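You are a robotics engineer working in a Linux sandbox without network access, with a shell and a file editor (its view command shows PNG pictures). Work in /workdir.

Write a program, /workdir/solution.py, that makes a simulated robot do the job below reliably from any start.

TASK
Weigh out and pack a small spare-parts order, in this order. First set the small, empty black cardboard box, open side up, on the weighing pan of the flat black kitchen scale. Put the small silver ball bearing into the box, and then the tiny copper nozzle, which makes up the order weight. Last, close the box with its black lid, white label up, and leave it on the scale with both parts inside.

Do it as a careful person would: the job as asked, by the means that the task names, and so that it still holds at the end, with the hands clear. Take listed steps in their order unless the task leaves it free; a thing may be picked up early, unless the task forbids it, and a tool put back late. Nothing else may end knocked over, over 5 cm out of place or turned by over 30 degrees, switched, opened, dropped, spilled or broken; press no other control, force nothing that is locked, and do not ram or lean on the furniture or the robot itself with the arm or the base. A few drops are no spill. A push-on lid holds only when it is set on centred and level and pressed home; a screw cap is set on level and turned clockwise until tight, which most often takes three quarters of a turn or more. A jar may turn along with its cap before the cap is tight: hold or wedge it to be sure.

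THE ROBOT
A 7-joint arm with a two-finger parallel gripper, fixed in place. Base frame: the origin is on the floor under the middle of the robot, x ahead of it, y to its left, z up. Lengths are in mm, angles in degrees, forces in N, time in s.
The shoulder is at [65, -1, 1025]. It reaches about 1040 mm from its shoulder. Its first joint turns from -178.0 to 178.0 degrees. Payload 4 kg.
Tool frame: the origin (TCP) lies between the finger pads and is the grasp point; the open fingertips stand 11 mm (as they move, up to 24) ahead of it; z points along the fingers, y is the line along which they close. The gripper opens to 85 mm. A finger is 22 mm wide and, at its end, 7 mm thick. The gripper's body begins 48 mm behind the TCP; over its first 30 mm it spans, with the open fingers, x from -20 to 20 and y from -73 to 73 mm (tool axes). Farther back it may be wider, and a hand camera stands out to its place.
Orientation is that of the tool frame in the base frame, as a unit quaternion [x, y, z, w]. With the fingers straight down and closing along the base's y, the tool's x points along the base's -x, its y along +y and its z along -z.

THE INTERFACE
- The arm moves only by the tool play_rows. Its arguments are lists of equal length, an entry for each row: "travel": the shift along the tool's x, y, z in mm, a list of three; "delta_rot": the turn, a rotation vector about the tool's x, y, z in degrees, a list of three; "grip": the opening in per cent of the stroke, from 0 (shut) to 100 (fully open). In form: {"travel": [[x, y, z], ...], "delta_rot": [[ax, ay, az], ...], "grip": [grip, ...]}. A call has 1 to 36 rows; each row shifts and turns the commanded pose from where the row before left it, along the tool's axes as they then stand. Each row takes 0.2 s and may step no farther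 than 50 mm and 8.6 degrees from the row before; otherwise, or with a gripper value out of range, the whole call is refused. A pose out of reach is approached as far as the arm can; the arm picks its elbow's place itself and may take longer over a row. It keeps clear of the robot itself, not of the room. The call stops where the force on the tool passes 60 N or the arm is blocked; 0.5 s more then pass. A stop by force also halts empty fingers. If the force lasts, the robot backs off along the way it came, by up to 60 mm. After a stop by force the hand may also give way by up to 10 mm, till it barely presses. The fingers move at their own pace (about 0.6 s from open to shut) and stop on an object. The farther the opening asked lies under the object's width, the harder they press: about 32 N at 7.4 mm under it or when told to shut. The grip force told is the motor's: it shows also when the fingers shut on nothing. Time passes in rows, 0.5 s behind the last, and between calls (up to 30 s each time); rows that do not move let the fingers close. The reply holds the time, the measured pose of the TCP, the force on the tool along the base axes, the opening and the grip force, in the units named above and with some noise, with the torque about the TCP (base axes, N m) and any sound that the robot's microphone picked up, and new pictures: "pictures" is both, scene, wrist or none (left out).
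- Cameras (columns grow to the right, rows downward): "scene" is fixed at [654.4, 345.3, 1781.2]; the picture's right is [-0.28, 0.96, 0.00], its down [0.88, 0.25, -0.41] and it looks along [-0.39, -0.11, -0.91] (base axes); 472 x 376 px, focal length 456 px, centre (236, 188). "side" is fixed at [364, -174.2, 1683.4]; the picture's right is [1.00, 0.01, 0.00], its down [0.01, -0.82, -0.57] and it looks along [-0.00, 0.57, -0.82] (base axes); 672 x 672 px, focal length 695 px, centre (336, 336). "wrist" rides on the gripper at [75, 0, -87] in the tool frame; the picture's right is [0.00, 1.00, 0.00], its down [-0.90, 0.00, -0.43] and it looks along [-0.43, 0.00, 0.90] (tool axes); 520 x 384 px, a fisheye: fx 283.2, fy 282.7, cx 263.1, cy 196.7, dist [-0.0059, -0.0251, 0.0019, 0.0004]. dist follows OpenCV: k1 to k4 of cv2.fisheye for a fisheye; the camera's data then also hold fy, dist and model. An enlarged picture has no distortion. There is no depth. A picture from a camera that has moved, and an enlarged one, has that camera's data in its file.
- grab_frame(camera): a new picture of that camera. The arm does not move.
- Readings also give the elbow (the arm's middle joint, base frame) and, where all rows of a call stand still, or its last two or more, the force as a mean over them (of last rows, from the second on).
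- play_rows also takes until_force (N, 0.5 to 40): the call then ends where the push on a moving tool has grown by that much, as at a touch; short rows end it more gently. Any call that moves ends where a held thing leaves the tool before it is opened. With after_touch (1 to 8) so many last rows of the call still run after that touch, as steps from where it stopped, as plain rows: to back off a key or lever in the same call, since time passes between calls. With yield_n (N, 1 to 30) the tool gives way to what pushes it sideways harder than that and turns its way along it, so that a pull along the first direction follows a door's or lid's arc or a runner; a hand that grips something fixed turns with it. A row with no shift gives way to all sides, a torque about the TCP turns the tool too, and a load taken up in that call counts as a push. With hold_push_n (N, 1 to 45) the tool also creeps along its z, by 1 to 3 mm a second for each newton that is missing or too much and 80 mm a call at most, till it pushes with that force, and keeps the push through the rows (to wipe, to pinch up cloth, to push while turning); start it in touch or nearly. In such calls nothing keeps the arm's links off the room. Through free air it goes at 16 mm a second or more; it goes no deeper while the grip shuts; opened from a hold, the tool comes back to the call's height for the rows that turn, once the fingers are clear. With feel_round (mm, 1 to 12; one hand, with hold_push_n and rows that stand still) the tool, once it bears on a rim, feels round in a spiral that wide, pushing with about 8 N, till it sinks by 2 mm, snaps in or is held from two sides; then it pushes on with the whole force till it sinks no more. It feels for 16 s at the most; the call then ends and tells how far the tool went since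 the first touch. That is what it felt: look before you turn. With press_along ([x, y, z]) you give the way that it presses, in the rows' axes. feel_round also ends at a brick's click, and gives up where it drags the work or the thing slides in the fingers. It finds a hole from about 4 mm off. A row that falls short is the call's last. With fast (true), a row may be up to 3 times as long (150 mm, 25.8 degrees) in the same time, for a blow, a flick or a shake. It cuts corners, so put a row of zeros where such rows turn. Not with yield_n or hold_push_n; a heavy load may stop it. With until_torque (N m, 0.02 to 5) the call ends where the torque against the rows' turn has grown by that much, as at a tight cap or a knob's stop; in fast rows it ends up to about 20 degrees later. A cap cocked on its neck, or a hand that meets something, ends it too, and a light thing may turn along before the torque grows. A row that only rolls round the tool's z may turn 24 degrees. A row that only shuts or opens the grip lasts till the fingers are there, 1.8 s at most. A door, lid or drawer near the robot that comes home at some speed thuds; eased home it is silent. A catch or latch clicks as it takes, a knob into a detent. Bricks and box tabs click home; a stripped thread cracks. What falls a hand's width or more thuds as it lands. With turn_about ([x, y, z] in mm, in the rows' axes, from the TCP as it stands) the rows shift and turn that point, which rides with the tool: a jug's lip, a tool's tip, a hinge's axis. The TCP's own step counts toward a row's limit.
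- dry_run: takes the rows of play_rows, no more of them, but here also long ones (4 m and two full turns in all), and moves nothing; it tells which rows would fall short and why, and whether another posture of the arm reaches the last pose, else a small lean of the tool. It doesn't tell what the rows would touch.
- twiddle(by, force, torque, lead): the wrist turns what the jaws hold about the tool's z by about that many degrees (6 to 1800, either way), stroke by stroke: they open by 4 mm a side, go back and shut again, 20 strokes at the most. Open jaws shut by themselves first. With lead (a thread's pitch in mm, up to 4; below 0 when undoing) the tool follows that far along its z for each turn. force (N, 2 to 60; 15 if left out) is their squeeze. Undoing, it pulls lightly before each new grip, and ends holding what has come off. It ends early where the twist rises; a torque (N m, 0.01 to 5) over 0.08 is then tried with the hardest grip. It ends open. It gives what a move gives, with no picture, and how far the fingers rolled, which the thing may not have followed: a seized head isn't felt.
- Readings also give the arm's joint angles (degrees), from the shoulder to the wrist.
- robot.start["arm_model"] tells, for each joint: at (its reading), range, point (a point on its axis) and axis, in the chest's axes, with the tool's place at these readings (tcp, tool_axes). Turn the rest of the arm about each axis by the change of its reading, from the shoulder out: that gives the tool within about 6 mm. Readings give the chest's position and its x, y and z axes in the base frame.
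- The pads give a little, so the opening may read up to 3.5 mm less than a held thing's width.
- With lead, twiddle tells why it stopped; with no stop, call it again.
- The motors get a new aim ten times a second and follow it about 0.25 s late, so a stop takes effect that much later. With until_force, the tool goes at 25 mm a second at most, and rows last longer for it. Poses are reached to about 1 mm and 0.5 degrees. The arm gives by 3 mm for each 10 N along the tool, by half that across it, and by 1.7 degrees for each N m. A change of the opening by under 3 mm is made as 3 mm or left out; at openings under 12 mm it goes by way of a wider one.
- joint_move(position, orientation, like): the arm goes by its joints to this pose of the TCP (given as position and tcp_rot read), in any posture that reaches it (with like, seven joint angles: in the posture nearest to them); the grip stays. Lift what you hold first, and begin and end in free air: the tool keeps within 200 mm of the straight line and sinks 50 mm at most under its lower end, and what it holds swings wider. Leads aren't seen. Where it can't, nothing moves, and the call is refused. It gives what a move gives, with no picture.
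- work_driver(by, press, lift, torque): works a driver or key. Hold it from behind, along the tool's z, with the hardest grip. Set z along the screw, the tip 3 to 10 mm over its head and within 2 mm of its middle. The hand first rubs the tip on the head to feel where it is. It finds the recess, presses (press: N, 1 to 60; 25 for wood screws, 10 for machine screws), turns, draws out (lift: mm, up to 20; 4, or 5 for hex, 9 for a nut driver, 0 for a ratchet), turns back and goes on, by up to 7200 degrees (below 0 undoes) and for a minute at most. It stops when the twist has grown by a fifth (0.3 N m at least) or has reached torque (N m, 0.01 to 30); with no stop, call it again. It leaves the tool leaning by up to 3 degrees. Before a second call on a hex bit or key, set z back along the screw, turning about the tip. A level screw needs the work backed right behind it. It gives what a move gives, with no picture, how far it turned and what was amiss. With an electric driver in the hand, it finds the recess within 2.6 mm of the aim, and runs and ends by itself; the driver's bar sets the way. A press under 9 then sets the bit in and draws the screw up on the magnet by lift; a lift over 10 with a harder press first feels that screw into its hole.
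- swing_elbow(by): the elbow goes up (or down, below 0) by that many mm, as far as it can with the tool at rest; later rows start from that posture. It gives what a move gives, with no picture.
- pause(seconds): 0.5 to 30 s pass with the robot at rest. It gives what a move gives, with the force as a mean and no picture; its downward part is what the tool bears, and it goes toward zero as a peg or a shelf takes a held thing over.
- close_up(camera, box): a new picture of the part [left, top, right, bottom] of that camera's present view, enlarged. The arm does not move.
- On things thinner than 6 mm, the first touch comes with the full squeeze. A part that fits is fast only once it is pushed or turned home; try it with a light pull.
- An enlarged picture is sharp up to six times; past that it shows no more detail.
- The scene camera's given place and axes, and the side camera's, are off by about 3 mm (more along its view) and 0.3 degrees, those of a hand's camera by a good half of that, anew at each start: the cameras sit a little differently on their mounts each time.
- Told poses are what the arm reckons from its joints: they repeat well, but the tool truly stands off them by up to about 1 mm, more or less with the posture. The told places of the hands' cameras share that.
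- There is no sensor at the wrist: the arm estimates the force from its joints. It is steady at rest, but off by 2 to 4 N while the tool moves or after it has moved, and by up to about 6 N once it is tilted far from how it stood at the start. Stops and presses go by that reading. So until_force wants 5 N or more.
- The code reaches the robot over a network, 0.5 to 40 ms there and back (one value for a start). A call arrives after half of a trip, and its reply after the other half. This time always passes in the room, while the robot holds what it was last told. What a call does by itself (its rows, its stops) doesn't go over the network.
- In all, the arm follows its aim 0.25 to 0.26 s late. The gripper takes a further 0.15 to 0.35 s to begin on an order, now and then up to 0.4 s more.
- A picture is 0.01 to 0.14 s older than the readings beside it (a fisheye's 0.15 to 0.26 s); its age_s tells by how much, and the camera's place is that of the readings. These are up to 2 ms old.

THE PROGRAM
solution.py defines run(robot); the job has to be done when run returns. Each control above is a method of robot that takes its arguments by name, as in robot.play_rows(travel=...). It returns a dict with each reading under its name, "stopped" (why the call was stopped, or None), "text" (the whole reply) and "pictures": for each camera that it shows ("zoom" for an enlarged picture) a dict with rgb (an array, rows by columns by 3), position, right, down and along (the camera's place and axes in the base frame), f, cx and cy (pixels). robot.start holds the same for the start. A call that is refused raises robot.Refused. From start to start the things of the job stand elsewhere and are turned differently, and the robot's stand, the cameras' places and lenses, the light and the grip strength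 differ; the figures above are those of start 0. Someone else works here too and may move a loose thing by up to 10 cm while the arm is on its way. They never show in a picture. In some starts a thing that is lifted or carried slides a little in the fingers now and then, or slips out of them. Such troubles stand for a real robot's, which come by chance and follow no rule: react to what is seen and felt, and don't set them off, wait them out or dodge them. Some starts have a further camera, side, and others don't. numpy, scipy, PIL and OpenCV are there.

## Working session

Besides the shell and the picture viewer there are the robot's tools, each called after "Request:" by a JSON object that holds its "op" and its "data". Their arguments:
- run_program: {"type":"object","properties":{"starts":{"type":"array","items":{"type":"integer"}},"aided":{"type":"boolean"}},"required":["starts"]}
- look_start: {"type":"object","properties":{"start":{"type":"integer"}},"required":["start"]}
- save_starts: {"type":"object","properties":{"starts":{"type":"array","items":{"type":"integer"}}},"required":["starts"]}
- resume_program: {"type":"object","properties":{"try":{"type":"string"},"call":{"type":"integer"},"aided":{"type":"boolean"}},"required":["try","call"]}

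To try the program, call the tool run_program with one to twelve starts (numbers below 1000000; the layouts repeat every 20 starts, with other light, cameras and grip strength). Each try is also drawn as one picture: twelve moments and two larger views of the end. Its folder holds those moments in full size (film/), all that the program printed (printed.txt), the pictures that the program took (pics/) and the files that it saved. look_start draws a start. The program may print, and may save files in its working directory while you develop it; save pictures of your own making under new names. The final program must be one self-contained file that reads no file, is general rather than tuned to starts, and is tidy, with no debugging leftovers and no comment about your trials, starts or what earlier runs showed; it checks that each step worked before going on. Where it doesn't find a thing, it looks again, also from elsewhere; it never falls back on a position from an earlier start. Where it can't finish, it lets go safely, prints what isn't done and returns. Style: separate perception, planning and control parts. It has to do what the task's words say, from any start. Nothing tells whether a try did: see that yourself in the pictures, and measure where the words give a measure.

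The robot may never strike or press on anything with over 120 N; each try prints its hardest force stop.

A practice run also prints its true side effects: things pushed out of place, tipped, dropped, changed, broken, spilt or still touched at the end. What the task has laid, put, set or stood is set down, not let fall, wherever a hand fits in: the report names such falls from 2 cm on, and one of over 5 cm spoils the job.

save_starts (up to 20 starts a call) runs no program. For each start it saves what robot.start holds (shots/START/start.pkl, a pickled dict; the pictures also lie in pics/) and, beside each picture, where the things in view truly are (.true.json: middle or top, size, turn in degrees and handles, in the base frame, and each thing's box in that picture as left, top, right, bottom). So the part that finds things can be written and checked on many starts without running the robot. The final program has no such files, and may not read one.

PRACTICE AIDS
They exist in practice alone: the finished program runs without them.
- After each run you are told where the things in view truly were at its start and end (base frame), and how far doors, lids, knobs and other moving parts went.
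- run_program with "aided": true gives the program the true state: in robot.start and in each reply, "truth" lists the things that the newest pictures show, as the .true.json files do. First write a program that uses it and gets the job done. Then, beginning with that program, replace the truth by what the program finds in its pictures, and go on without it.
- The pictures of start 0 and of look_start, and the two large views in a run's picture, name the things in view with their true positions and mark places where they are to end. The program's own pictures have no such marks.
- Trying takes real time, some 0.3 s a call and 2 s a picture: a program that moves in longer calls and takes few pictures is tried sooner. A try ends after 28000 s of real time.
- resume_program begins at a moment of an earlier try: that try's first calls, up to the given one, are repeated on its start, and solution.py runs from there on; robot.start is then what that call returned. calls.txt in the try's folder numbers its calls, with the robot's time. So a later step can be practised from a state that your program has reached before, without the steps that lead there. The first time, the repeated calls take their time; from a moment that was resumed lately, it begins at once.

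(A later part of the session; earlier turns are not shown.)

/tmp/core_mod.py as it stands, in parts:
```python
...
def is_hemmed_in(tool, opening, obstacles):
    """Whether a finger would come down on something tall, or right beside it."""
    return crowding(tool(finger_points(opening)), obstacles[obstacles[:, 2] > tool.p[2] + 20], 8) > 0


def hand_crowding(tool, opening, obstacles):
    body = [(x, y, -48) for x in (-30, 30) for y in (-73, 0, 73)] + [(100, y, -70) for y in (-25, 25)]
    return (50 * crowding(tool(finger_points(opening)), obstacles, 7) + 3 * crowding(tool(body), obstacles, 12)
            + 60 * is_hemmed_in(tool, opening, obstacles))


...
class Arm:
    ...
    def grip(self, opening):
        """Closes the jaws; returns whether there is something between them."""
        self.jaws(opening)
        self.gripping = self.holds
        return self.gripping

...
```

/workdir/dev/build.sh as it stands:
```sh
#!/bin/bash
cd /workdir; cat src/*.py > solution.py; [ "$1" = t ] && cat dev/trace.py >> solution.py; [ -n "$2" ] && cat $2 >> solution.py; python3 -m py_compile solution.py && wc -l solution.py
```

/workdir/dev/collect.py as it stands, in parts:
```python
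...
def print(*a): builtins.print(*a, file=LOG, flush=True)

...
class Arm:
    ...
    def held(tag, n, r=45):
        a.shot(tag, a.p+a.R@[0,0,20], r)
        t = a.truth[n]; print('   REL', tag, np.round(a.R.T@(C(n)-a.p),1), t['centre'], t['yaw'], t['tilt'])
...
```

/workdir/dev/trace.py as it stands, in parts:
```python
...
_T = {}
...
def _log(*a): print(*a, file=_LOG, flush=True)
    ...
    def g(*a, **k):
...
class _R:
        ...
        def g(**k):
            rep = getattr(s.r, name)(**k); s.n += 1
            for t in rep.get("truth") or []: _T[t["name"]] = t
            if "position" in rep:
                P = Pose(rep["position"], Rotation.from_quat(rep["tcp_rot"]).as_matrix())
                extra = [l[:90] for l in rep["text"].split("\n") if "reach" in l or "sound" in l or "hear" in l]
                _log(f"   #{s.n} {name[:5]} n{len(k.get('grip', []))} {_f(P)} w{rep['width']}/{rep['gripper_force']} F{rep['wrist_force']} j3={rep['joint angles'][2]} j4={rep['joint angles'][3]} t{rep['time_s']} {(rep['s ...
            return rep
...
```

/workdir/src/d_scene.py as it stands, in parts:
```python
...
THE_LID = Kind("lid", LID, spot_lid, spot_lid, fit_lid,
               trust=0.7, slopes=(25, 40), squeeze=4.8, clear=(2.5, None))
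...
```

```bash
cd /workdir; cat src/a_geom.py src/d_scene.py; cat dev/trace.py; ls dev; ls | head -50
```

```text
"""Weigh out and pack a spare-parts order: box on the scale, bearing in, nozzle in, lid on.

Lengths are in mm, angles in degrees, forces in N. The parts of this file are geometry,
perception (hand camera only), planning, control, and the job that ties them together.
"""
from collections import namedtuple
from contextlib import contextmanager, suppress

import cv2
import numpy as np
from scipy import ndimage
from scipy.spatial.transform import Rotation

# Sizes of the things. A thing's frame has its origin in the middle of its underside, z up.
SCALE = np.array([216.0, 168.0, 18.0])      # x runs from the display to the far end
DISPLAY = (-98.0, -73.0, -30.0, 30.0)       # x from, x to, y from, y to
BUTTON = np.array([-87.0, -57.0, 21.0])     # the top of the tare button
PAN_MIDDLE, PAN = np.array([18.0, 0.0, 18.0]), np.array([140.0, 146.0])
BOX, WALL, FLOOR = np.array([53.5, 39.5, 15.0]), 1.55, 2.0
LID, LID_WALL = np.array([58.8, 44.8, 13.0]), 2.0
LABEL = (-28.0, 28.0, -22.0, 14.0)          # on the lid's top, with the barcode towards -y
BEARING, BORE, SEAL = np.array([22.0, 22.0, 7.0]), 4.0, (6.1, 9.3)      # radii: bore, dark seal
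NOZZLE = np.array([8.0, 8.0, 12.0])

# The hand, in the tool frame.
FINGER_WIDTH, FINGER_END = 22.0, 7.0
FINGER_PROFILE = ((0, 0), (FINGER_END, 0), (13, 6), (22, 35))       # out from the pad, back from the tip
FULL_OPENING = 85.0
CAMERA_PLACE, CAMERA_PITCH = np.array([75.0, 0.0, -87.0]), 25.5

UP = np.array([0.0, 0.0, 1.0])


# ----------------------------------------------------------------------------- geometry

class Pose:
    """A place p and an orientation R. Calling it maps points from its frame to the outer one."""

    def __init__(self, p=(0, 0, 0), R=np.eye(3)):
        self.p, self.R = np.array(p, float), np.array(R, float)

    def __call__(self, points):
        return np.asarray(points, float) @ self.R.T + self.p

    def __matmul__(self, other):
        return Pose(self(other.p), self.R @ other.R)

    def inverse(self):
        return Pose(-self.p @ self.R, self.R.T)

    def shifted(self, by):
        return Pose(self.p + by, self.R)

    @property
    def yaw(self):
        return np.degrees(np.arctan2(self.R[1, 0], self.R[0, 0]))

    @property
    def tilt(self):
        return np.degrees(np.arccos(np.clip(abs(self.R[2, 2]), 0, 1)))


def turn(vector):
    return Rotation.from_rotvec(np.array(vector, float), degrees=True).as_matrix()


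def turn_of(R):
    return Rotation.from_matrix(R).as_rotvec(degrees=True)


def level(x, y, z, yaw=0.0):
    return Pose([x, y, z], turn(yaw * UP))


def direction(angle):
    return np.array([np.cos(np.radians(angle)), np.sin(np.radians(angle)), 0.0])


def nearest(angle, to, period=360.0):
    """The equivalent of an angle that lies nearest to another."""
    return angle + period * np.round((to - angle) / period)


def apart(a, b):
    """The horizontal distance between two points."""
    return float(np.hypot(a[0] - b[0], a[1] - b[1]))


def rectangle(x0, x1, y0, y1, z):
    """Corners, anticlockwise as seen from above."""
    return np.array([[x0, y0, z], [x1, y0, z], [x1, y1, z], [x0, y1, z]], float)


def outline(size, z, inset=0.0):
    x, y = size[0] / 2 - inset, size[1] / 2 - inset
    return rectangle(-x, x, -y, y, z)


def circle(radius, z, count=24):
    return np.array([radius * direction(a) + z * UP for a in np.arange(count) * 360 / count])


def fingertip(opening):
    """How far the fingertips stand ahead of the TCP; they swing forward as the jaws shut."""
    return np.sqrt(57.5 ** 2 - (opening / 2 - 5.5) ** 2) - 32.4


MOUNT = Pose(CAMERA_PLACE, turn([0, -CAMERA_PITCH, 0]) @ turn([0, 0, 90]))


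# How each thing is found and held: spot finds it in a wide view, pinpoint and fit in a close one,
# with a score of at least trust; it may lean on something at about one of the slopes.
# It is gripped squeeze under its width, with the fingertips clear above its foot (upright, on its side).
Kind = namedtuple("Kind", "name size spot pinpoint fit trust slopes squeeze clear")
THE_BOX = Kind("box", BOX, spot_box, spot_rim, fit_box,
               trust=0.65, slopes=range(15, 46, 6), squeeze=4.5, clear=(2.5, None))
THE_BEARING = Kind("bearing", BEARING, spot_bearing, spot_bearing, fit_bearing,
                   trust=0.7, slopes=range(35, 71, 7), squeeze=7.5, clear=(1.5, 7.0))
THE_NOZZLE = Kind("nozzle", NOZZLE, spot_nozzle, spot_nozzle, None,
                  trust=0.6, slopes=(), squeeze=5.0, clear=(3.0, -0.5))
THE_LID = Kind("lid", LID, spot_lid, spot_lid, fit_lid,
               trust=0.7, slopes=(25, 40), squeeze=4.8, clear=(2.5, None))


def within(pose, size, points, margin=0.0):
    """Whether points lie over a thing's footprint, widened by a margin."""
    return np.all(abs(pose.inverse()(points)[..., :2]) <= np.array(size[:2]) / 2 + margin, axis=-1)


def is_closed(lid, box):
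    """Whether the lid sits level and home on the box, which it may have nudged a little."""
    home = box.p[2] + BOX[2] + LID_WALL - LID[2]
    return lid.tilt < 6 and abs(lid.p[2] - home) < 3.2 and apart(lid.p, box.p) < 12


class Scene:
    """What is known of the bench, the scale and the box, and what follows for the other things."""

    def __init__(self):
        self.bench, self.scale, self.box = None, None, None
        self.inside = {}        # the poses of the parts in the box, by name

    @property
    def pan(self):
        return self.scale @ Pose(PAN_MIDDLE)

    def height_at(self, point):
        return self.bench.z + SCALE[2] * within(self.scale, SCALE, point)

    def learn_height(self, pose):
        """Corrects the bench's height by a thing that lies flat and was measured from close by."""
        error = pose.p[2] - self.height_at(pose.p)
        if abs(error) < 10 and pose.tilt < 2:
            self.bench = self.bench._replace(z=self.bench.z + error)
            self.scale = self.scale.shifted(error * UP)

    def is_on_pan(self, box):
        return box.tilt < 5 and within(self.pan, PAN, box(outline(BOX, 0)), -3).all()

    def is_on_bearing(self, nozzle):
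        """Whether the nozzle, seen from straight above, rests on the bearing: not beside it, not in its bore."""
        bearing = self.inside.get(THE_BEARING.name)
        return bearing is not None and BORE / 2 < apart(nozzle.p, bearing.p) < BEARING[0] / 2 + 1

    def find_scale(self, view, near, half):
        """Updates the scale's pose; returns whether it was seen."""
        best = spot_scale(view, self.bench, level(near[0], near[1], self.bench.z), half)[0]
        if best.score > 0.7:
            self.scale = best.pose
        return best.score > 0.7

    def scale_is_in_place(self, view):
        """Whether those edges of the scale that lie ahead of the hand are where they were."""
        slab, steps = neutral(view, self.bench), []
        for a, b, _ in pieces(self.scale(outline(SCALE, SCALE[2])), 0):
            inwards = 12 * np.cross(UP, b - a) / np.linalg.norm(b - a)
            pixels = np.round(view.project(np.array([a + inwards, a - inwards]))).astype(int)
            if view.tool.inverse()(a)[0] > 25 and (pixels >= 0).all() and (pixels < slab.shape[::-1]).all():
                steps.append(slab[pixels[0, 1], pixels[0, 0]] - slab[pixels[1, 1], pixels[1, 0]] > 0.5)
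        return sum(steps) >= 0.65 * len(steps)

    def leaning(self, kind, view, near, half):
        """Sightings of a thing near a point that leans on the scale's edge or on the box's rim."""
        ledges = [self.scale(outline(SCALE, SCALE[2]))]
        if self.box and kind is not THE_BOX:
            ledges += [self.box(outline(BOX, BOX[2])), self.box(outline(BOX, BOX[2], WALL))[::-1]]
        found = []
        for a, b, _ in [side for corners in ledges for side in pieces(corners, 0, 55)]:
            along = (b - a) / np.linalg.norm(b - a)
            rest = a + along * np.clip((near - a) @ along, 0, (b - a) @ along)
            for slope in kind.slopes if apart(rest, near) < half + kind.size[0] / 2 else ():
                ramp = Pose(rest, turn(slope * along)) @ Pose(10 * np.cross(along, UP))
                found += [one for one in kind.pinpoint(view, self.bench, ramp, 12 + min(half, 50))
                          if self.height_at(one.pose.p) < one.pose.p[2] < rest[2] + 3]
        return distinct(found, 0)

    def glimpse(self, kind, view):
        """The best sighting on the bench in a whole wide view, or None."""
        found = kind.spot(view, self.bench, level(*view.middle(self.bench.z)), 280)
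        return best_of((one for one in found if self.height_at(one.pose.p) == self.bench.z), kind.trust)

    def find(self, kind, view, near, half, rough=False):
        """The best sighting within half of a point, on the bench, on the scale or leaning, or None."""
        def checked(sightings):
            if kind.fit is None or rough:
                return sightings
            return [kind.fit(view, one.pose) for one in sightings if one.score > 0.3]

        found = []
        for z in {self.height_at(near + half * np.array([x, y, 0])) for x in (-1, 0, 1) for y in (-1, 0, 1)}:
            spot = kind.spot if rough and z == self.bench.z else kind.pinpoint
            sightings = spot(view, self.bench, level(near[0], near[1], z), half)
            found += checked([one for one in sightings if self.height_at(one.pose.p) == z])
        best = best_of(found, kind.trust if rough else 0.85)
        if (best is None or best.pose.tilt > 15) and (kind is THE_BEARING or not rough):
            found = checked(self.leaning(kind, view, near, half)) + found
        return best_of(found, kind.trust)

    def confirm(self, kind, view, pose, half=8):
        """The exact pose of a thing that should be at about this one, or None if it isn't."""
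        if kind.fit:
            found = [kind.fit(view, pose)]
            if found[0].score < 0.9:
                found += [kind.fit(view, one.pose) for one in kind.pinpoint(view, self.bench, pose, half)[:3]]
        else:
            found = [one._replace(pose=Pose(one.pose.p, pose.R)) for one in kind.pinpoint(view, self.bench, pose, 16)]
        best = best_of(found, kind.trust)
        if best and kind is THE_BOX and abs(nearest(best.pose.yaw - pose.yaw, 0)) > 90:
            return best.pose @ level(0, 0, 0, 180)
        return best and best.pose

    def contents(self, view):
        """The poses of the parts that lie in the box, by name."""
        found = {}
        for kind in (THE_BEARING, THE_NOZZLE):
            for one in kind.pinpoint(view, self.bench, self.box.shifted(FLOOR * UP), 40):
                if one.score > 0.55 and within(self.box, BOX - 2 * WALL, one.pose.p, 3 - kind.size[0] / 2):
                    found.setdefault(kind.name, one.pose)
        return found


class Map:
    """A plan of the bench: where the latest views showed wood, and how tall the rest may be."""

    CELL, HALF, LOW, TALL = 4, 1100, 18.0, 100.0

    def __init__(self, scene):
        y, x = np.mgrid[-self.HALF:self.HALF + 1:self.CELL, -self.HALF:self.HALF + 1:self.CELL]
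        self.scene, self.cells = scene, np.dstack([x, y, 0.0 * x])
        self.solid, self.on_bench = np.ones(x.shape), np.zeros(x.shape, bool)

    def take_in(self, view):
        """Adds a view from above, except where the open fingers hide the bench."""
        bench = self.scene.bench
        solid = np.maximum(neutral(view, bench), np.float32(view.red > bench.red + 0.15))
        solid = cv2.GaussianBlur(solid, (0, 0), 0.4 * self.CELL * view.resolution(view.middle(bench.z)))
        down, right = (np.indices(solid.shape) - view.centre[::-1, None, None]) / view.f
        solid[(down > 0.12) & (abs(right) > 0.28)] = np.nan
        laid = view.on_plane(solid, level(0, 0, bench.z), self.HALF, 1 / self.CELL)
        self.solid = np.where(np.isnan(laid), self.solid, laid)
        labels, count = ndimage.label(ndimage.binary_opening(self.solid < 0.5, iterations=4))
        if count:
            wood = labels == 1 + np.argmax(np.bincount(labels.ravel())[1:])
            hull = cv2.convexHull(np.int32(np.argwhere(wood)[:, ::-1]))
            self.on_bench = ndimage.binary_erosion(cv2.fillConvexPoly(np.uint8(wood), hull, 1), iterations=5)

    def at(self, layer, points):
        index = np.clip(np.round((points + self.HALF) / self.CELL).astype(int), 0, len(layer) - 1)
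        return layer[index[..., 1], index[..., 0]]

    def heights(self, kind, pose):
        """Heights of all but one thing. Large shapes, the unseen and what is off the bench count as tall."""
        scale = self.scene.scale
        solid = (self.solid > 0.5) & self.on_bench & ~within(pose, kind.size, self.cells, 7)
        others = solid & ~within(scale, SCALE, self.cells, 10)
        labels, _ = ndimage.label(ndimage.binary_closing(others, iterations=2) | others, np.ones((3, 3)))
        heights = SCALE[2] * (within(scale, SCALE, self.cells, 1) | (solid & ~others))
        heights[within(scale @ Pose(BUTTON), (20, 20), self.cells)] = BUTTON[2] + 2
        for label, patch in enumerate(ndimage.find_objects(labels), 1):
            shape = labels[patch] == label
            large = max(shape.shape) * self.CELL > 90 and ndimage.binary_erosion(shape, iterations=2).any()
            heights[patch][shape] = self.TALL if large else self.LOW
        return np.where(self.on_bench | (heights > 0), heights, self.TALL)

    def obstacles(self, kind, pose):
        """The tops of what stands on the bench round a thing, as points."""
        heights = self.heights(kind, pose)
        near = (self.on_bench | (heights < self.TALL)) & (heights > 0) & within(pose, (280, 280), self.cells)
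        tops = self.cells[near] + (self.scene.bench.z + heights[near, None]) * UP
        rim = self.scene.box([a for a, _, _ in pieces(outline(BOX, BOX[2]), 0, 3)])
        return tops if kind is THE_BOX else np.vstack([tops, rim])

    def hazards(self, kind, pose):
        """How unwise it is to carry a thing over each place: near tall things, the edge, or loose things."""
        heights = self.heights(kind, pose)
        loose = (heights > 0) & ~(within(self.scene.scale, SCALE, self.cells, 10) & (heights <= SCALE[2]))
        to_tall, to_loose = (ndimage.distance_transform_edt(~m) * self.CELL for m in (heights == self.TALL, loose))
        return 60 * np.clip(1 - to_tall / 100, 0, 1) ** 2 + 3 * np.clip(1 - to_loose / (kind.size[0] / 2 + 25), 0, 1)

    def room(self, kind, pose):
        """How far the bare bench reaches round each place, but for one thing."""
        return ndimage.distance_transform_edt(self.heights(kind, pose) == 0) * self.CELL

    def free_place(self, kind, pose):
        """The place nearest to a thing's own where it has bare bench all round."""
        cost = np.linalg.norm((self.cells - pose.p)[..., :2], axis=-1) + 20 * (70 - self.room(kind, pose)).clip(0)
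        return self.cells.reshape(-1, 3)[np.argmin(cost)] + self.scene.bench.z * UP


# ---- dev tracing (never in the final file)
import time as _time, traceback as _tb, pickle as _pk
_LOG = open("log.txt", "w")
_T = {}
_NM = {"box": "nozzle box", "lid": "nozzle box lid", "bearing": "ball bearing", "nozzle": "copper nozzle"}
def _log(*a): print(*a, file=_LOG, flush=True)
def _f(x):
    if isinstance(x, Pose):
        return f"[{x.p[0]:.1f} {x.p[1]:.1f} {x.p[2]:.1f} y{x.yaw:.1f} t{x.tilt:.1f}]"
    if isinstance(x, Kind): return x.name
    if isinstance(x, View): return f"V{getattr(x, 'n', '')}"
    if isinstance(x, Sighting): return f"{x.score:.2f}{_f(x.pose)}"
    if isinstance(x, Grip): return f"grip{_f(x.tool)}w{x.width}"
    if isinstance(x, np.ndarray): return str(x.round(1)) if x.size < 5 else f"arr{x.shape}"
    if isinstance(x, (list, tuple)): return "(" + ",".join(_f(y) for y in x[:3]) + ")"
    if isinstance(x, dict): return "{" + ",".join(k + _f(v) for k, v in x.items()) + "}"
    if isinstance(x, (float, np.floating)): return f"{x:.2f}"
    if isinstance(x, (Job, Scene, Arm, Map)): return ""
    return str(x)[:60] if not callable(x) else getattr(x, "__name__", "")
def _tr(name):
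    t = _T.get(_NM.get(name, ""))
    return f" TRUE {t['centre']} y{t['yaw']} t{t['tilt']} foot{t['foot_top_z'][0]}" if t else ""
_C = []
def _s(x):
    if isinstance(x, Pose): return ("pose", x.p, x.R)
    if isinstance(x, Kind): return ("kind", x.name)
    if isinstance(x, View): return ("view", x.n)
    return ("raw", x)
def _wrap(owner, name):
    f = owner[name] if isinstance(owner, dict) else getattr(owner, name)
    def g(*a, **k):
        t0 = _time.process_time()
        if isinstance(a[0], Scene): _C.append(dict(name=name, args=[_s(x) for x in a[1:]], bench=tuple(a[0].bench), scale=_s(a[0].scale), box=_s(a[0].box), truth=dict(_T)))
        kn = [x.name for x in a if isinstance(x, Kind)] or {"measure_lid": ["lid"], "bring_to_box": ["box"], "lid_on_box": ["lid"]}.get(name)
        try: r = f(*a, **k)
        except Exception as e:
            _log(f"{name}({' '.join(map(_f, a))}) RAISED {type(e).__name__} {e}" + (_tr(kn[0]) if kn else "")); raise
        _log(f"{name}({' '.join(map(_f, a))}) -> {_f(r)} {_time.process_time() - t0:.1f}s" + (_tr(kn[0]) if kn else ""))
        return r
    if isinstance(owner, dict): owner[name] = g
    else: setattr(owner, name, g)
for _n in "find glimpse find_scale confirm contents scale_is_in_place".split(): _wrap(Scene, _n)
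for _n in "next_step locate pick measure_lid bring_to_box lid_on_box let_go put_aside".split(): _wrap(Job, _n)
for _n in "plan_slide plan_grip plan_drop plan_detour is_lying is_closed measure_bench calibrate_mount".split(): _wrap(globals(), _n)
_fb = fit_box
def fit_box(view, guess):
    r = _fb(view, guess); _log(f"fit_box({_f(view)} {_f(guess)}) -> {_f(r)}" + _tr("box")); return r
_V = []
_vi = View.__init__
def _vinit(self, picture, tool, mount):
    _vi(self, picture, tool, mount); self.n = len(_V)
    _V.append(dict(pic=dict(picture, rgb=picture["rgb"].astype(np.uint8)), p=tool.p, R=tool.R, mount=mount.p, truth=dict(_T)))
View.__init__ = _vinit
class _R:
    def __init__(s, r):
        s.r, s.start, s.Refused, s.n = r, r.start, r.Refused, 0
        if "wrist" not in (s.start.get("pictures") or {}): s.start = dict(s.start, pictures=r.grab_frame(camera="wrist")["pictures"])
    def __getattr__(s, name):
        def g(**k):
            rep = getattr(s.r, name)(**k); s.n += 1
            for t in rep.get("truth") or []: _T[t["name"]] = t
            if "position" in rep:
                P = Pose(rep["position"], Rotation.from_quat(rep["tcp_rot"]).as_matrix())
                extra = [l[:90] for l in rep["text"].split("\n") if "reach" in l or "sound" in l or "hear" in l]
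                _log(f"   #{s.n} {name[:5]} n{len(k.get('grip', []))} {_f(P)} w{rep['width']}/{rep['gripper_force']} F{rep['wrist_force']} j3={rep['joint angles'][2]} j4={rep['joint angles'][3]} t{rep['time_s']} {(rep['stopped'] or '')[:50]} {extra or ''}")
            return rep
        return g
_run = run
def run(robot):
    try: _run(_R(robot))
    except Exception:
        _log(_tb.format_exc()); raise
    finally:
        for v in _V: v["pic"]["rgb"] = cv2.imencode(".png", v["pic"]["rgb"])[1]
        _pk.dump(_V, open("views.pkl", "wb")); _pk.dump(_C, open("scene_calls.pkl", "wb"))
import resource as _res
_run3 = run
def run(robot):
    try: _run3(robot)
    finally: _log("PEAK_MB", _res.getrusage(_res.RUSAGE_SELF).ru_maxrss // 1024, "CPU", round(_time.process_time()))
build.sh
check.py
collect.py
inject.py
inject2.py
inject3.py
inject4.py
layouts.py
lib0.py
lib1.py
load.py
mont.py
moved.py
replay.py
sc1.py
sc2.py
sc3.py
sheet.py
t_acc.py
t_close.py
t_col.py
t_conf.py
t_dish.py
t_find.py
t_fing.py
t_geo.py
t_geo2.py
t_hem.py
t_hem2.py
t_hook.py
t_lean.py
t_lean2.py
t_lean3.py
t_lid.py
t_mount.py
t_mount2.py
t_mount3.py
t_sq.py
t_v.py
t_z.py
trace.py
__pycache__
dev
pics
runs
shots
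solution.py
src
start0
v
```

```bash
cd /workdir; cat dev/t_sq.py; cat dev/check.py; ls runs | tail -8; grep -n "def fit_lid" -A28 src/c_find.py; for d in runs/024*; do grep -A1 "^pick(.*lid" -B1 $d/log.txt 2>/dev/null | grep -o "w[0-9.]*/[0-9.]*" | head -1; done
```

```text
from load import *
import re
src=''.join(open(f).read() for f in sorted(glob.glob('/workdir/src/*.py')))
src=src.replace("    return moved(np.append(x[:6], 0)),","    LAST[:]=[x[6]*0.03]\n    return moved(np.append(x[:6], 0)),")
ns={'LAST':[0]}; exec(src,ns); globals().update(ns)
for run in sys.argv[1:]:
    V=rv(ns,run); L=open(f'/workdir/runs/{run}/log.txt').read().split('\n'); out=run
    n=0;w=None
    for i,l in enumerate(L):
        a=re.search(r' w([\d.]+)/([\d.]+) ',l)
        if a: w=a.groups()
        a=re.match(r'(?:contents)\( V(\d+)',l)
        if a: n=int(a[1])
        a=re.match(r'measure_lid\(\) -> \[(\S+) (\S+) (\S+) y(\S+) t(\S+)\]',l)
        if a:
            n+=1; v=V[n]; p=list(map(float,a.groups())); ask=float(w[0])>50
            R=min((v.tool.R@hand_frame(h).T for h in (0,90,180,270)),key=lambda R:abs(nearest(Pose(R=R).yaw-p[3],0)))
            f=fit_lid(v,Pose(p[:3],R),np.array([0.03,0,0] if ask else [0,0.03,0]))
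            out+=f" | w{w[0]}/{w[1]} sq{ns['LAST'][0]*(58.8 if ask else 44.8):.1f}"
            if out.count('|')>=6: break
    print(out)
"""compact check of traced+aided runs"""
import sys,glob,os,pickle,re,numpy as np
for d in sorted(sum((glob.glob(f'/workdir/runs/{p}*') for p in sys.argv[1:]),[])):
    L=open(d+'/log.txt').read(); pr=open(d+'/printed.txt').read().strip().split('\n')
    sc=[float(x) for x in re.findall(r'^find\(.*-> (\d\.\d+)\[',L,re.M)]
    b=re.search(r'measure_bench.*-> \(([\d.]+)',L).group(1)
    print(os.path.basename(d),pr[-1][:8],'bench',b,'minscore',min(sc),'closings',L.count('\nis_closed'),L.strip().split('\n')[-1])
026_start8
027_start130
027_start217
027_start306
027_start310
027_start315
027_start319
028_start130
210:def fit_lid(view, guess, squash=(0, 0, 0)):
211-    edges = pieces(rectangle(*LABEL, LID[2]), 1)
212-    pose, steps = fit_edges(view, edges, guess, (4, 4, 4, 5, 5, 6), (4, 3, 2, 1, 0.6, 0.4), squash)
213-    return Sighting(np.mean(steps > 0.8), pose)
214-
215-
216-def fit_bearing(view, guess):
217-    edges = pieces(circle(SEAL[0], BEARING[2]), 1) + pieces(circle(SEAL[1], BEARING[2]), -1)
218-    pose, steps = fit_edges(view, edges, guess, (3, 3, 1.5, 8, 8, 0), (1.5, 1, 0.6, 0.4))
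219-    return Sighting(np.mean(steps > 0.5), pose)
w57.7/19.9
w43.6/19.5
w0.0/24.2
w43.9/14.0
w44.4/13.8
w44.4/18.2
w44.4/13.0
w44.1/18.7
w43.9/15.5
w43.9/13.6
w44.0/15.0
w43.9/17.9
```

```bash
cd /workdir; cat dev/inject3.py; echo ------; cat dev/inject4.py; ls runs/024*130* 
```

```text
# ---- dev: many closings with errors put in, old and new hooking
_rng = np.random.default_rng()
_st = dict(n=0, var="B", err=np.zeros(3))
_pcB = plan_closing
def _pcA(box, grip):
    box = min(both_ways(box), key=lambda pose: abs(nearest(pose.yaw - azimuth(pose.p), 0)))
    way_round = box.inverse() @ handiest(both_ways(box.shifted(20 * UP)), grip)
    rim_corner = BOX * [-0.5, -0.5, 1]
    lid_corner = (LID - 2 * LID_WALL) * [-0.5, -0.5, 0]
    def tool(inwards, height, tilt):
        corner = Pose(rim_corner + [inwards, inwards, height], turn(np.array([6.5, -5.0, 0]) * tilt))
        return box @ corner @ Pose(-lid_corner, way_round.R) @ grip.tool
    hooking = [tool(-2.5, height, 1) for height in np.linspace(6, -3, 5)[1:]]
    hooking += [tool(inwards, -3, 1) for inwards in np.linspace(-2.5, 1, 5)[1:]]
    hooking += [tool(1 + 0.8 * t, -3, 1 - t) for t in np.linspace(0, 1, 9)[1:]]
    return tool(-2.5, 6, 1), hooking, tool(1.8, LID_WALL - LID[2], 0)
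def plan_closing(box, grip):
    return (_pcA if _st["var"] == "A" else _pcB)(box.shifted(_st["err"]), grip)
_ns = Job.next_step
Job.MOST_STEPS = 24
def _ns2(self):
    step = _ns(self)
    if _st.get("pending"):
        t = _T["nozzle box lid"]
        _log("STRESS", _st["var"], _st["err"].round(1), "ok" if t["centre"][2] < 909.5 and t["tilt"] < 2 else "FAIL", t["centre"], t["tilt"], "said", step is None)
        _st["pending"] = False
    if step is None and _st["n"] < 8:
        step = self.close_box
    if step == self.close_box:
        _st["n"] += 1
        if _st["n"] <= 8:
            _st["var"] = "AB"[_st["n"] % 2]
            if _st["n"] % 2: _st["e"] = _rng.uniform(-1, 1, 3) * [1.5, 1.5, 2.5]
            _st["err"] = _st["e"]
        else:
            _st["var"], _st["err"] = "B", np.zeros(3)
        _st["pending"] = True
    return step
Job.next_step = _ns2
Scene.learn_height = (lambda f: lambda s, p: None if s.box and within(s.box, LID, p.p) and _st["n"] else f(s, p))(Scene.learn_height)
------


# ---- dev: many closings, end-on and side-on grips in turn, small errors put in
_rng = np.random.default_rng()
_st = dict(n=0, var="N", err=np.zeros(3))
_pcB = plan_closing
def plan_closing(box, grip):
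    return _pcB(box.shifted(_st["err"]), grip)
_le = leanings
def leanings(kind, heading, width, shift, lying):
    if kind is THE_LID and _st["var"] == "E" and heading % 180 == 0: return iter(())
    return _le(kind, heading, width, shift, lying)
_ns = Job.next_step
Job.MOST_STEPS = 26
_pl = Job.press_lid
def _pl2(self):
    f = self.arm.reply["gripper_force"], self.arm.reply["width"], self.arm.reply["wrist_force"][2]
    ok = _pl(self); t = _T["nozzle box lid"]
    _log("STRESS", "E" if self.held.grip.width > 50 else "N", "ok" if t["centre"][2] < 909.5 and t["tilt"] < 2 else "FAIL", ok, _st["err"].round(1), f, t["centre"], t["tilt"])
    return ok
Job.press_lid = _pl2
def _ns2(self):
    step = _ns(self)
    again = step is None and _st["n"] < 7
    if again or (step == self.close_box and _st["n"] == 0):
        step = self.close_box
        _st["n"] += 1
        _st["var"], _st["err"] = "NE"[_st["n"] > 1], _rng.uniform(-1, 1, 3) * 0.8
    else:
        _st["var"], _st["err"] = "N", np.zeros(3)
    return step
Job.next_step = _ns2
Scene.learn_height = (lambda f: lambda s, p: None if s.box and within(s.box, LID, p.p) and _st["n"] else f(s, p))(Scene.learn_height)
calls.txt
film
film.png
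log.txt
pics
printed.txt
scene_calls.pkl
solution.py
views.pkl
```

```bash
cd /workdir; grep -n "w5[0-9]\.[0-9]/\|w70\.[0-9]/" runs/026_start130/log.txt | head -8 | cut -c1-150; sed -n 112,122p runs/026_start130/calls.txt | cut -c1-120
```

```text
38:   #23 play_ n12 [425.4 233.8 949.3 y-22.5 t0.2] w51.1/0.0 F[0.6, 0.7, 0.4] j3=-9.8 j4=97.1 t37.8  
41:   #25 play_ n4 [425.5 234.3 991.9 y-22.4 t0.3] w51.1/0.0 F[-0.3, 1.7, -0.9] j3=-9.9 j4=92.4 t39.8  
56:   #34 play_ n13 [399.0 282.4 950.1 y-26.8 t0.3] w51.1/0.0 F[-1.4, 0.8, 0.1] j3=-9.9 j4=95.6 t49.3  
58:   #36 play_ n3 [397.9 280.7 926.6 y-26.7 t0.3] w51.1/0.0 F[1.2, -0.5, 0.2] j3=-9.7 j4=98.3 t50.6  
59:   #37 play_ n2 [396.3 280.7 925.4 y-26.7 t0.2] w51.1/0.0 F[0.5, 0.0, 0.2] j3=-9.5 j4=98.2 t51.5  
60:   #38 play_ n5 [396.7 280.3 905.0 y-26.7 t0.2] w51.1/0.0 F[-1.6, 1.1, 0.1] j3=-11.0 j4=99.9 t53.0  
62:   #40 play_ n2 [398.1 281.3 905.4 y-26.7 t0.2] w51.1/0.0 F[-1.1, 0.7, -0.3] j3=-11.0 j4=99.7 t54.1  
73:   #49 play_ n1 [409.3 508.7 923.3 y44.9 t0.4] w51.1/0.1 F[0.9, 0.4, -0.2] j3=-24.3 j4=54.7 t65.9  
112 132.1 s play_rows
113 133.6 s play_rows
114 133.6 s close_up
115 134.6 s play_rows
116 135.5 s play_rows
117 136.4 s play_rows
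118 137.7 s play_rows
119 139.0 s play_rows
120 140.6 s play_rows
121 143.5 s play_rows
122 143.6 s close_up
```

```bash
cd /workdir; grep -n "#10[6-9] \|#11[0-9] " runs/026_start130/log.txt | cut -c1-140
```

```text
167:   #106 play_ n6 [326.1 309.5 1030.4 y49.1 t25.5] w85.1/0.1 F[-1.5, 1.2, -1.1] j3=-26.4 j4=116.1 t128.3  
172:   #109 play_ n5 [345.4 332.7 944.3 y53.6 t0.3] w71.0/0.0 F[-0.2, 1.2, -0.2] j3=-25.5 j4=95.8 t130.1  
174:   #111 play_ n3 [345.4 331.9 922.8 y53.6 t0.3] w71.0/0.0 F[-0.2, 1.3, 1.6] j3=-24.9 j4=98.1 t131.2  
175:   #112 play_ n2 [345.5 332.0 921.9 y53.6 t0.3] w71.0/0.0 F[0.1, 1.2, 1.8] j3=-24.9 j4=98.2 t132.1  
176:   #113 play_ n5 [345.2 332.4 901.4 y53.6 t0.3] w71.0/0.0 F[-0.6, 0.7, 1.5] j3=-24.2 j4=99.9 t133.6  
178:   #115 play_ n2 [346.1 332.2 900.3 y53.6 t0.3] w71.0/0.1 F[-1.6, 0.7, 1.2] j3=-24.2 j4=99.9 t134.6  
179:   #116 play_ n2 [345.2 332.1 901.2 y53.6 t0.3] w71.0/0.0 F[-0.6, -0.2, -1.4] j3=-24.4 j4=100.4 t135.5  
180:   #117 play_ n2 [345.1 331.1 901.0 y53.1 t0.6] w71.0/0.1 F[-0.3, 0.2, -1.8] j3=-24.1 j4=100.8 t136.4  
181:   #118 play_ n1 [345.1 331.1 901.1 y53.1 t0.6] w58.1/20.2 F[-0.3, 0.2, -1.5] j3=-24.1 j4=100.8 t137.7  
183:   #119 play_ n4 [345.8 330.9 943.3 y53.1 t0.6] w58.1/19.6 F[1.3, 1.6, -1.4] j3=-25.1 j4=97.0 t139.0  
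```

```bash
cd /workdir; cat > solution.py <<'E'
def run(robot):
    def jaws(w):
        r = robot.play_rows(travel=[[0,0,0]], delta_rot=[[0,0,0]], grip=[w/0.85]); return r["width"], r["gripper_force"]
    for sq in (0.0, 0.6, 1.2, 2, 3, 4, 4.8, 7.5):
        jaws(66); print(sq, jaws(58.8 - sq))
    print("loosen from 7.5")
    for sq in (4.4, 1.3):
        print(sq, jaws(58.8 - sq))
    jaws(66); jaws(54)
    print(1.7, jaws(57.1))
    jaws(66)
E
```

```text
(no output)
```

Request:
{"op": "resume_program", "data": {"try": "026_start130", "call": 117, "aided": true}}

```text
start 130: the program ran to its end; ended at 163 s after 22 calls; force stops 0; side effects: none; picture: runs/029_start130/film.png
truly, at the start (base frame, mm): nozzle box middle [424.0, 234.0, 887.0], turned 158.0 degrees; kitchen scale pan top [409.0, 508.0, 898.0], turned -45.0 degrees; ball bearing middle [574.0, 137.0, 883.0], turned 143.0 degrees; copper nozzle middle [578.0, 279.0, 886.0], turned -49.0 degrees; nozzle box lid middle [346.0, 332.0, 886.0], turned 144.0 degrees; kitchen scale tare button middle [374.0, 395.0, 899.0], slid to -0.0 (shut 0.0, open 2.0); kitchen scale middle [396.0, 495.0, 889.0], turned -45.0 degrees
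truly, at the end (base frame, mm): nozzle box middle [407.0, 506.0, 905.0], turned -136.0 degrees; kitchen scale pan top [409.0, 508.0, 898.0], turned -45.0 degrees; ball bearing middle [408.0, 501.0, 903.0], turned -97.0 degrees; copper nozzle middle [415.0, 517.0, 906.0], turned -18.0 degrees; nozzle box lid middle [345.0, 331.0, 886.0], turned 143.0 degrees; kitchen scale tare button middle [374.0, 395.0, 899.0], slid to -0.0 (shut 0.0, open 2.0); kitchen scale middle [396.0, 495.0, 889.0], turned -45.0 degrees; steel parts dish middle [686.0, 495.0, 901.0], turned -45.0 degrees; frame corner middle [354.0, 708.0, 889.0], turned -45.0 degrees; spares case latch middle [768.0, 301.0, 965.0], slid to 0.0 (shut 0.0, open 26.0)
truly, parts that move: kitchen scale tare button slides from 0 (shut) to 2 (open) mm: -0 at the start, -0 to -0 on the way, -0 at the end; spares case latch slides from 0 (shut) to 26 (open) mm: 0 at the start, 0 to 0 on the way, 0 at the end; spares case lid turns from 0 (shut) to 96 (open) degrees: -0 at the start, -0 to -0 on the way, -0 at the end; frame corner screw turns from 0 (shut) to 1440 (open) degrees: 0 at the start, 0 to 0 on the way, 0 at the end; filament dryer dial turns from 0 (shut) to 180 (open) degrees: 0 at the start, 0 to 0 on the way, 0 at the end
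0.0 (59.2, 0.0)
0.6 (58.8, 1.8)
1.2 (58.8, 2.7)
2 (58.5, 5.2)
3 (58.1, 11.0)
4 (58.1, 16.2)
4.8 (57.7, 19.5)
7.5 (57.4, 30.0)
loosen from 7.5
4.4 (57.7, 16.4)
1.3 (58.5, 2.9)
1.7 (58.5, 3.7)
```

```bash
cd /workdir; sed -i 's/slopes=(25, 40), squeeze=4.8/slopes=(25, 40), squeeze=3.3/' src/d_scene.py
cat > dev/inject5.py <<'E'


# ---- dev: take the lid end-on whenever that is feasible
_pg = plan_grip
_le = leanings
def plan_grip(kind, *a):
    global leanings
    if kind is THE_LID:
        leanings = lambda k, heading, *r: iter(()) if heading % 180 == 0 else _le(k, heading, *r)
        try: g = _pg(kind, *a)
        finally: leanings = _le
        if g and not is_hemmed_in(a[0] @ g.tool, g.opening, a[1]) and hand_crowding(a[0] @ g.tool, g.opening, a[1][a[1][:, 2] > a[2] + 3]) < 30: return g
    return _pg(kind, *a)
_pl = Job.press_lid
def _pl2(self):
    f = self.arm.reply["gripper_force"], self.arm.reply["width"], self.arm.reply["wrist_force"][2]
    ok = _pl(self); t = _T["nozzle box lid"]
    _log("STRESS", "E" if self.held.grip.width > 50 else "N", "ok" if t["centre"][2] < 909.5 and t["tilt"] < 2 else "FAIL", ok, f, t["centre"], t["tilt"])
    return ok
Job.press_lid = _pl2
E
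dev/build.sh t dev/inject5.py
```

```text
1472 solution.py
```

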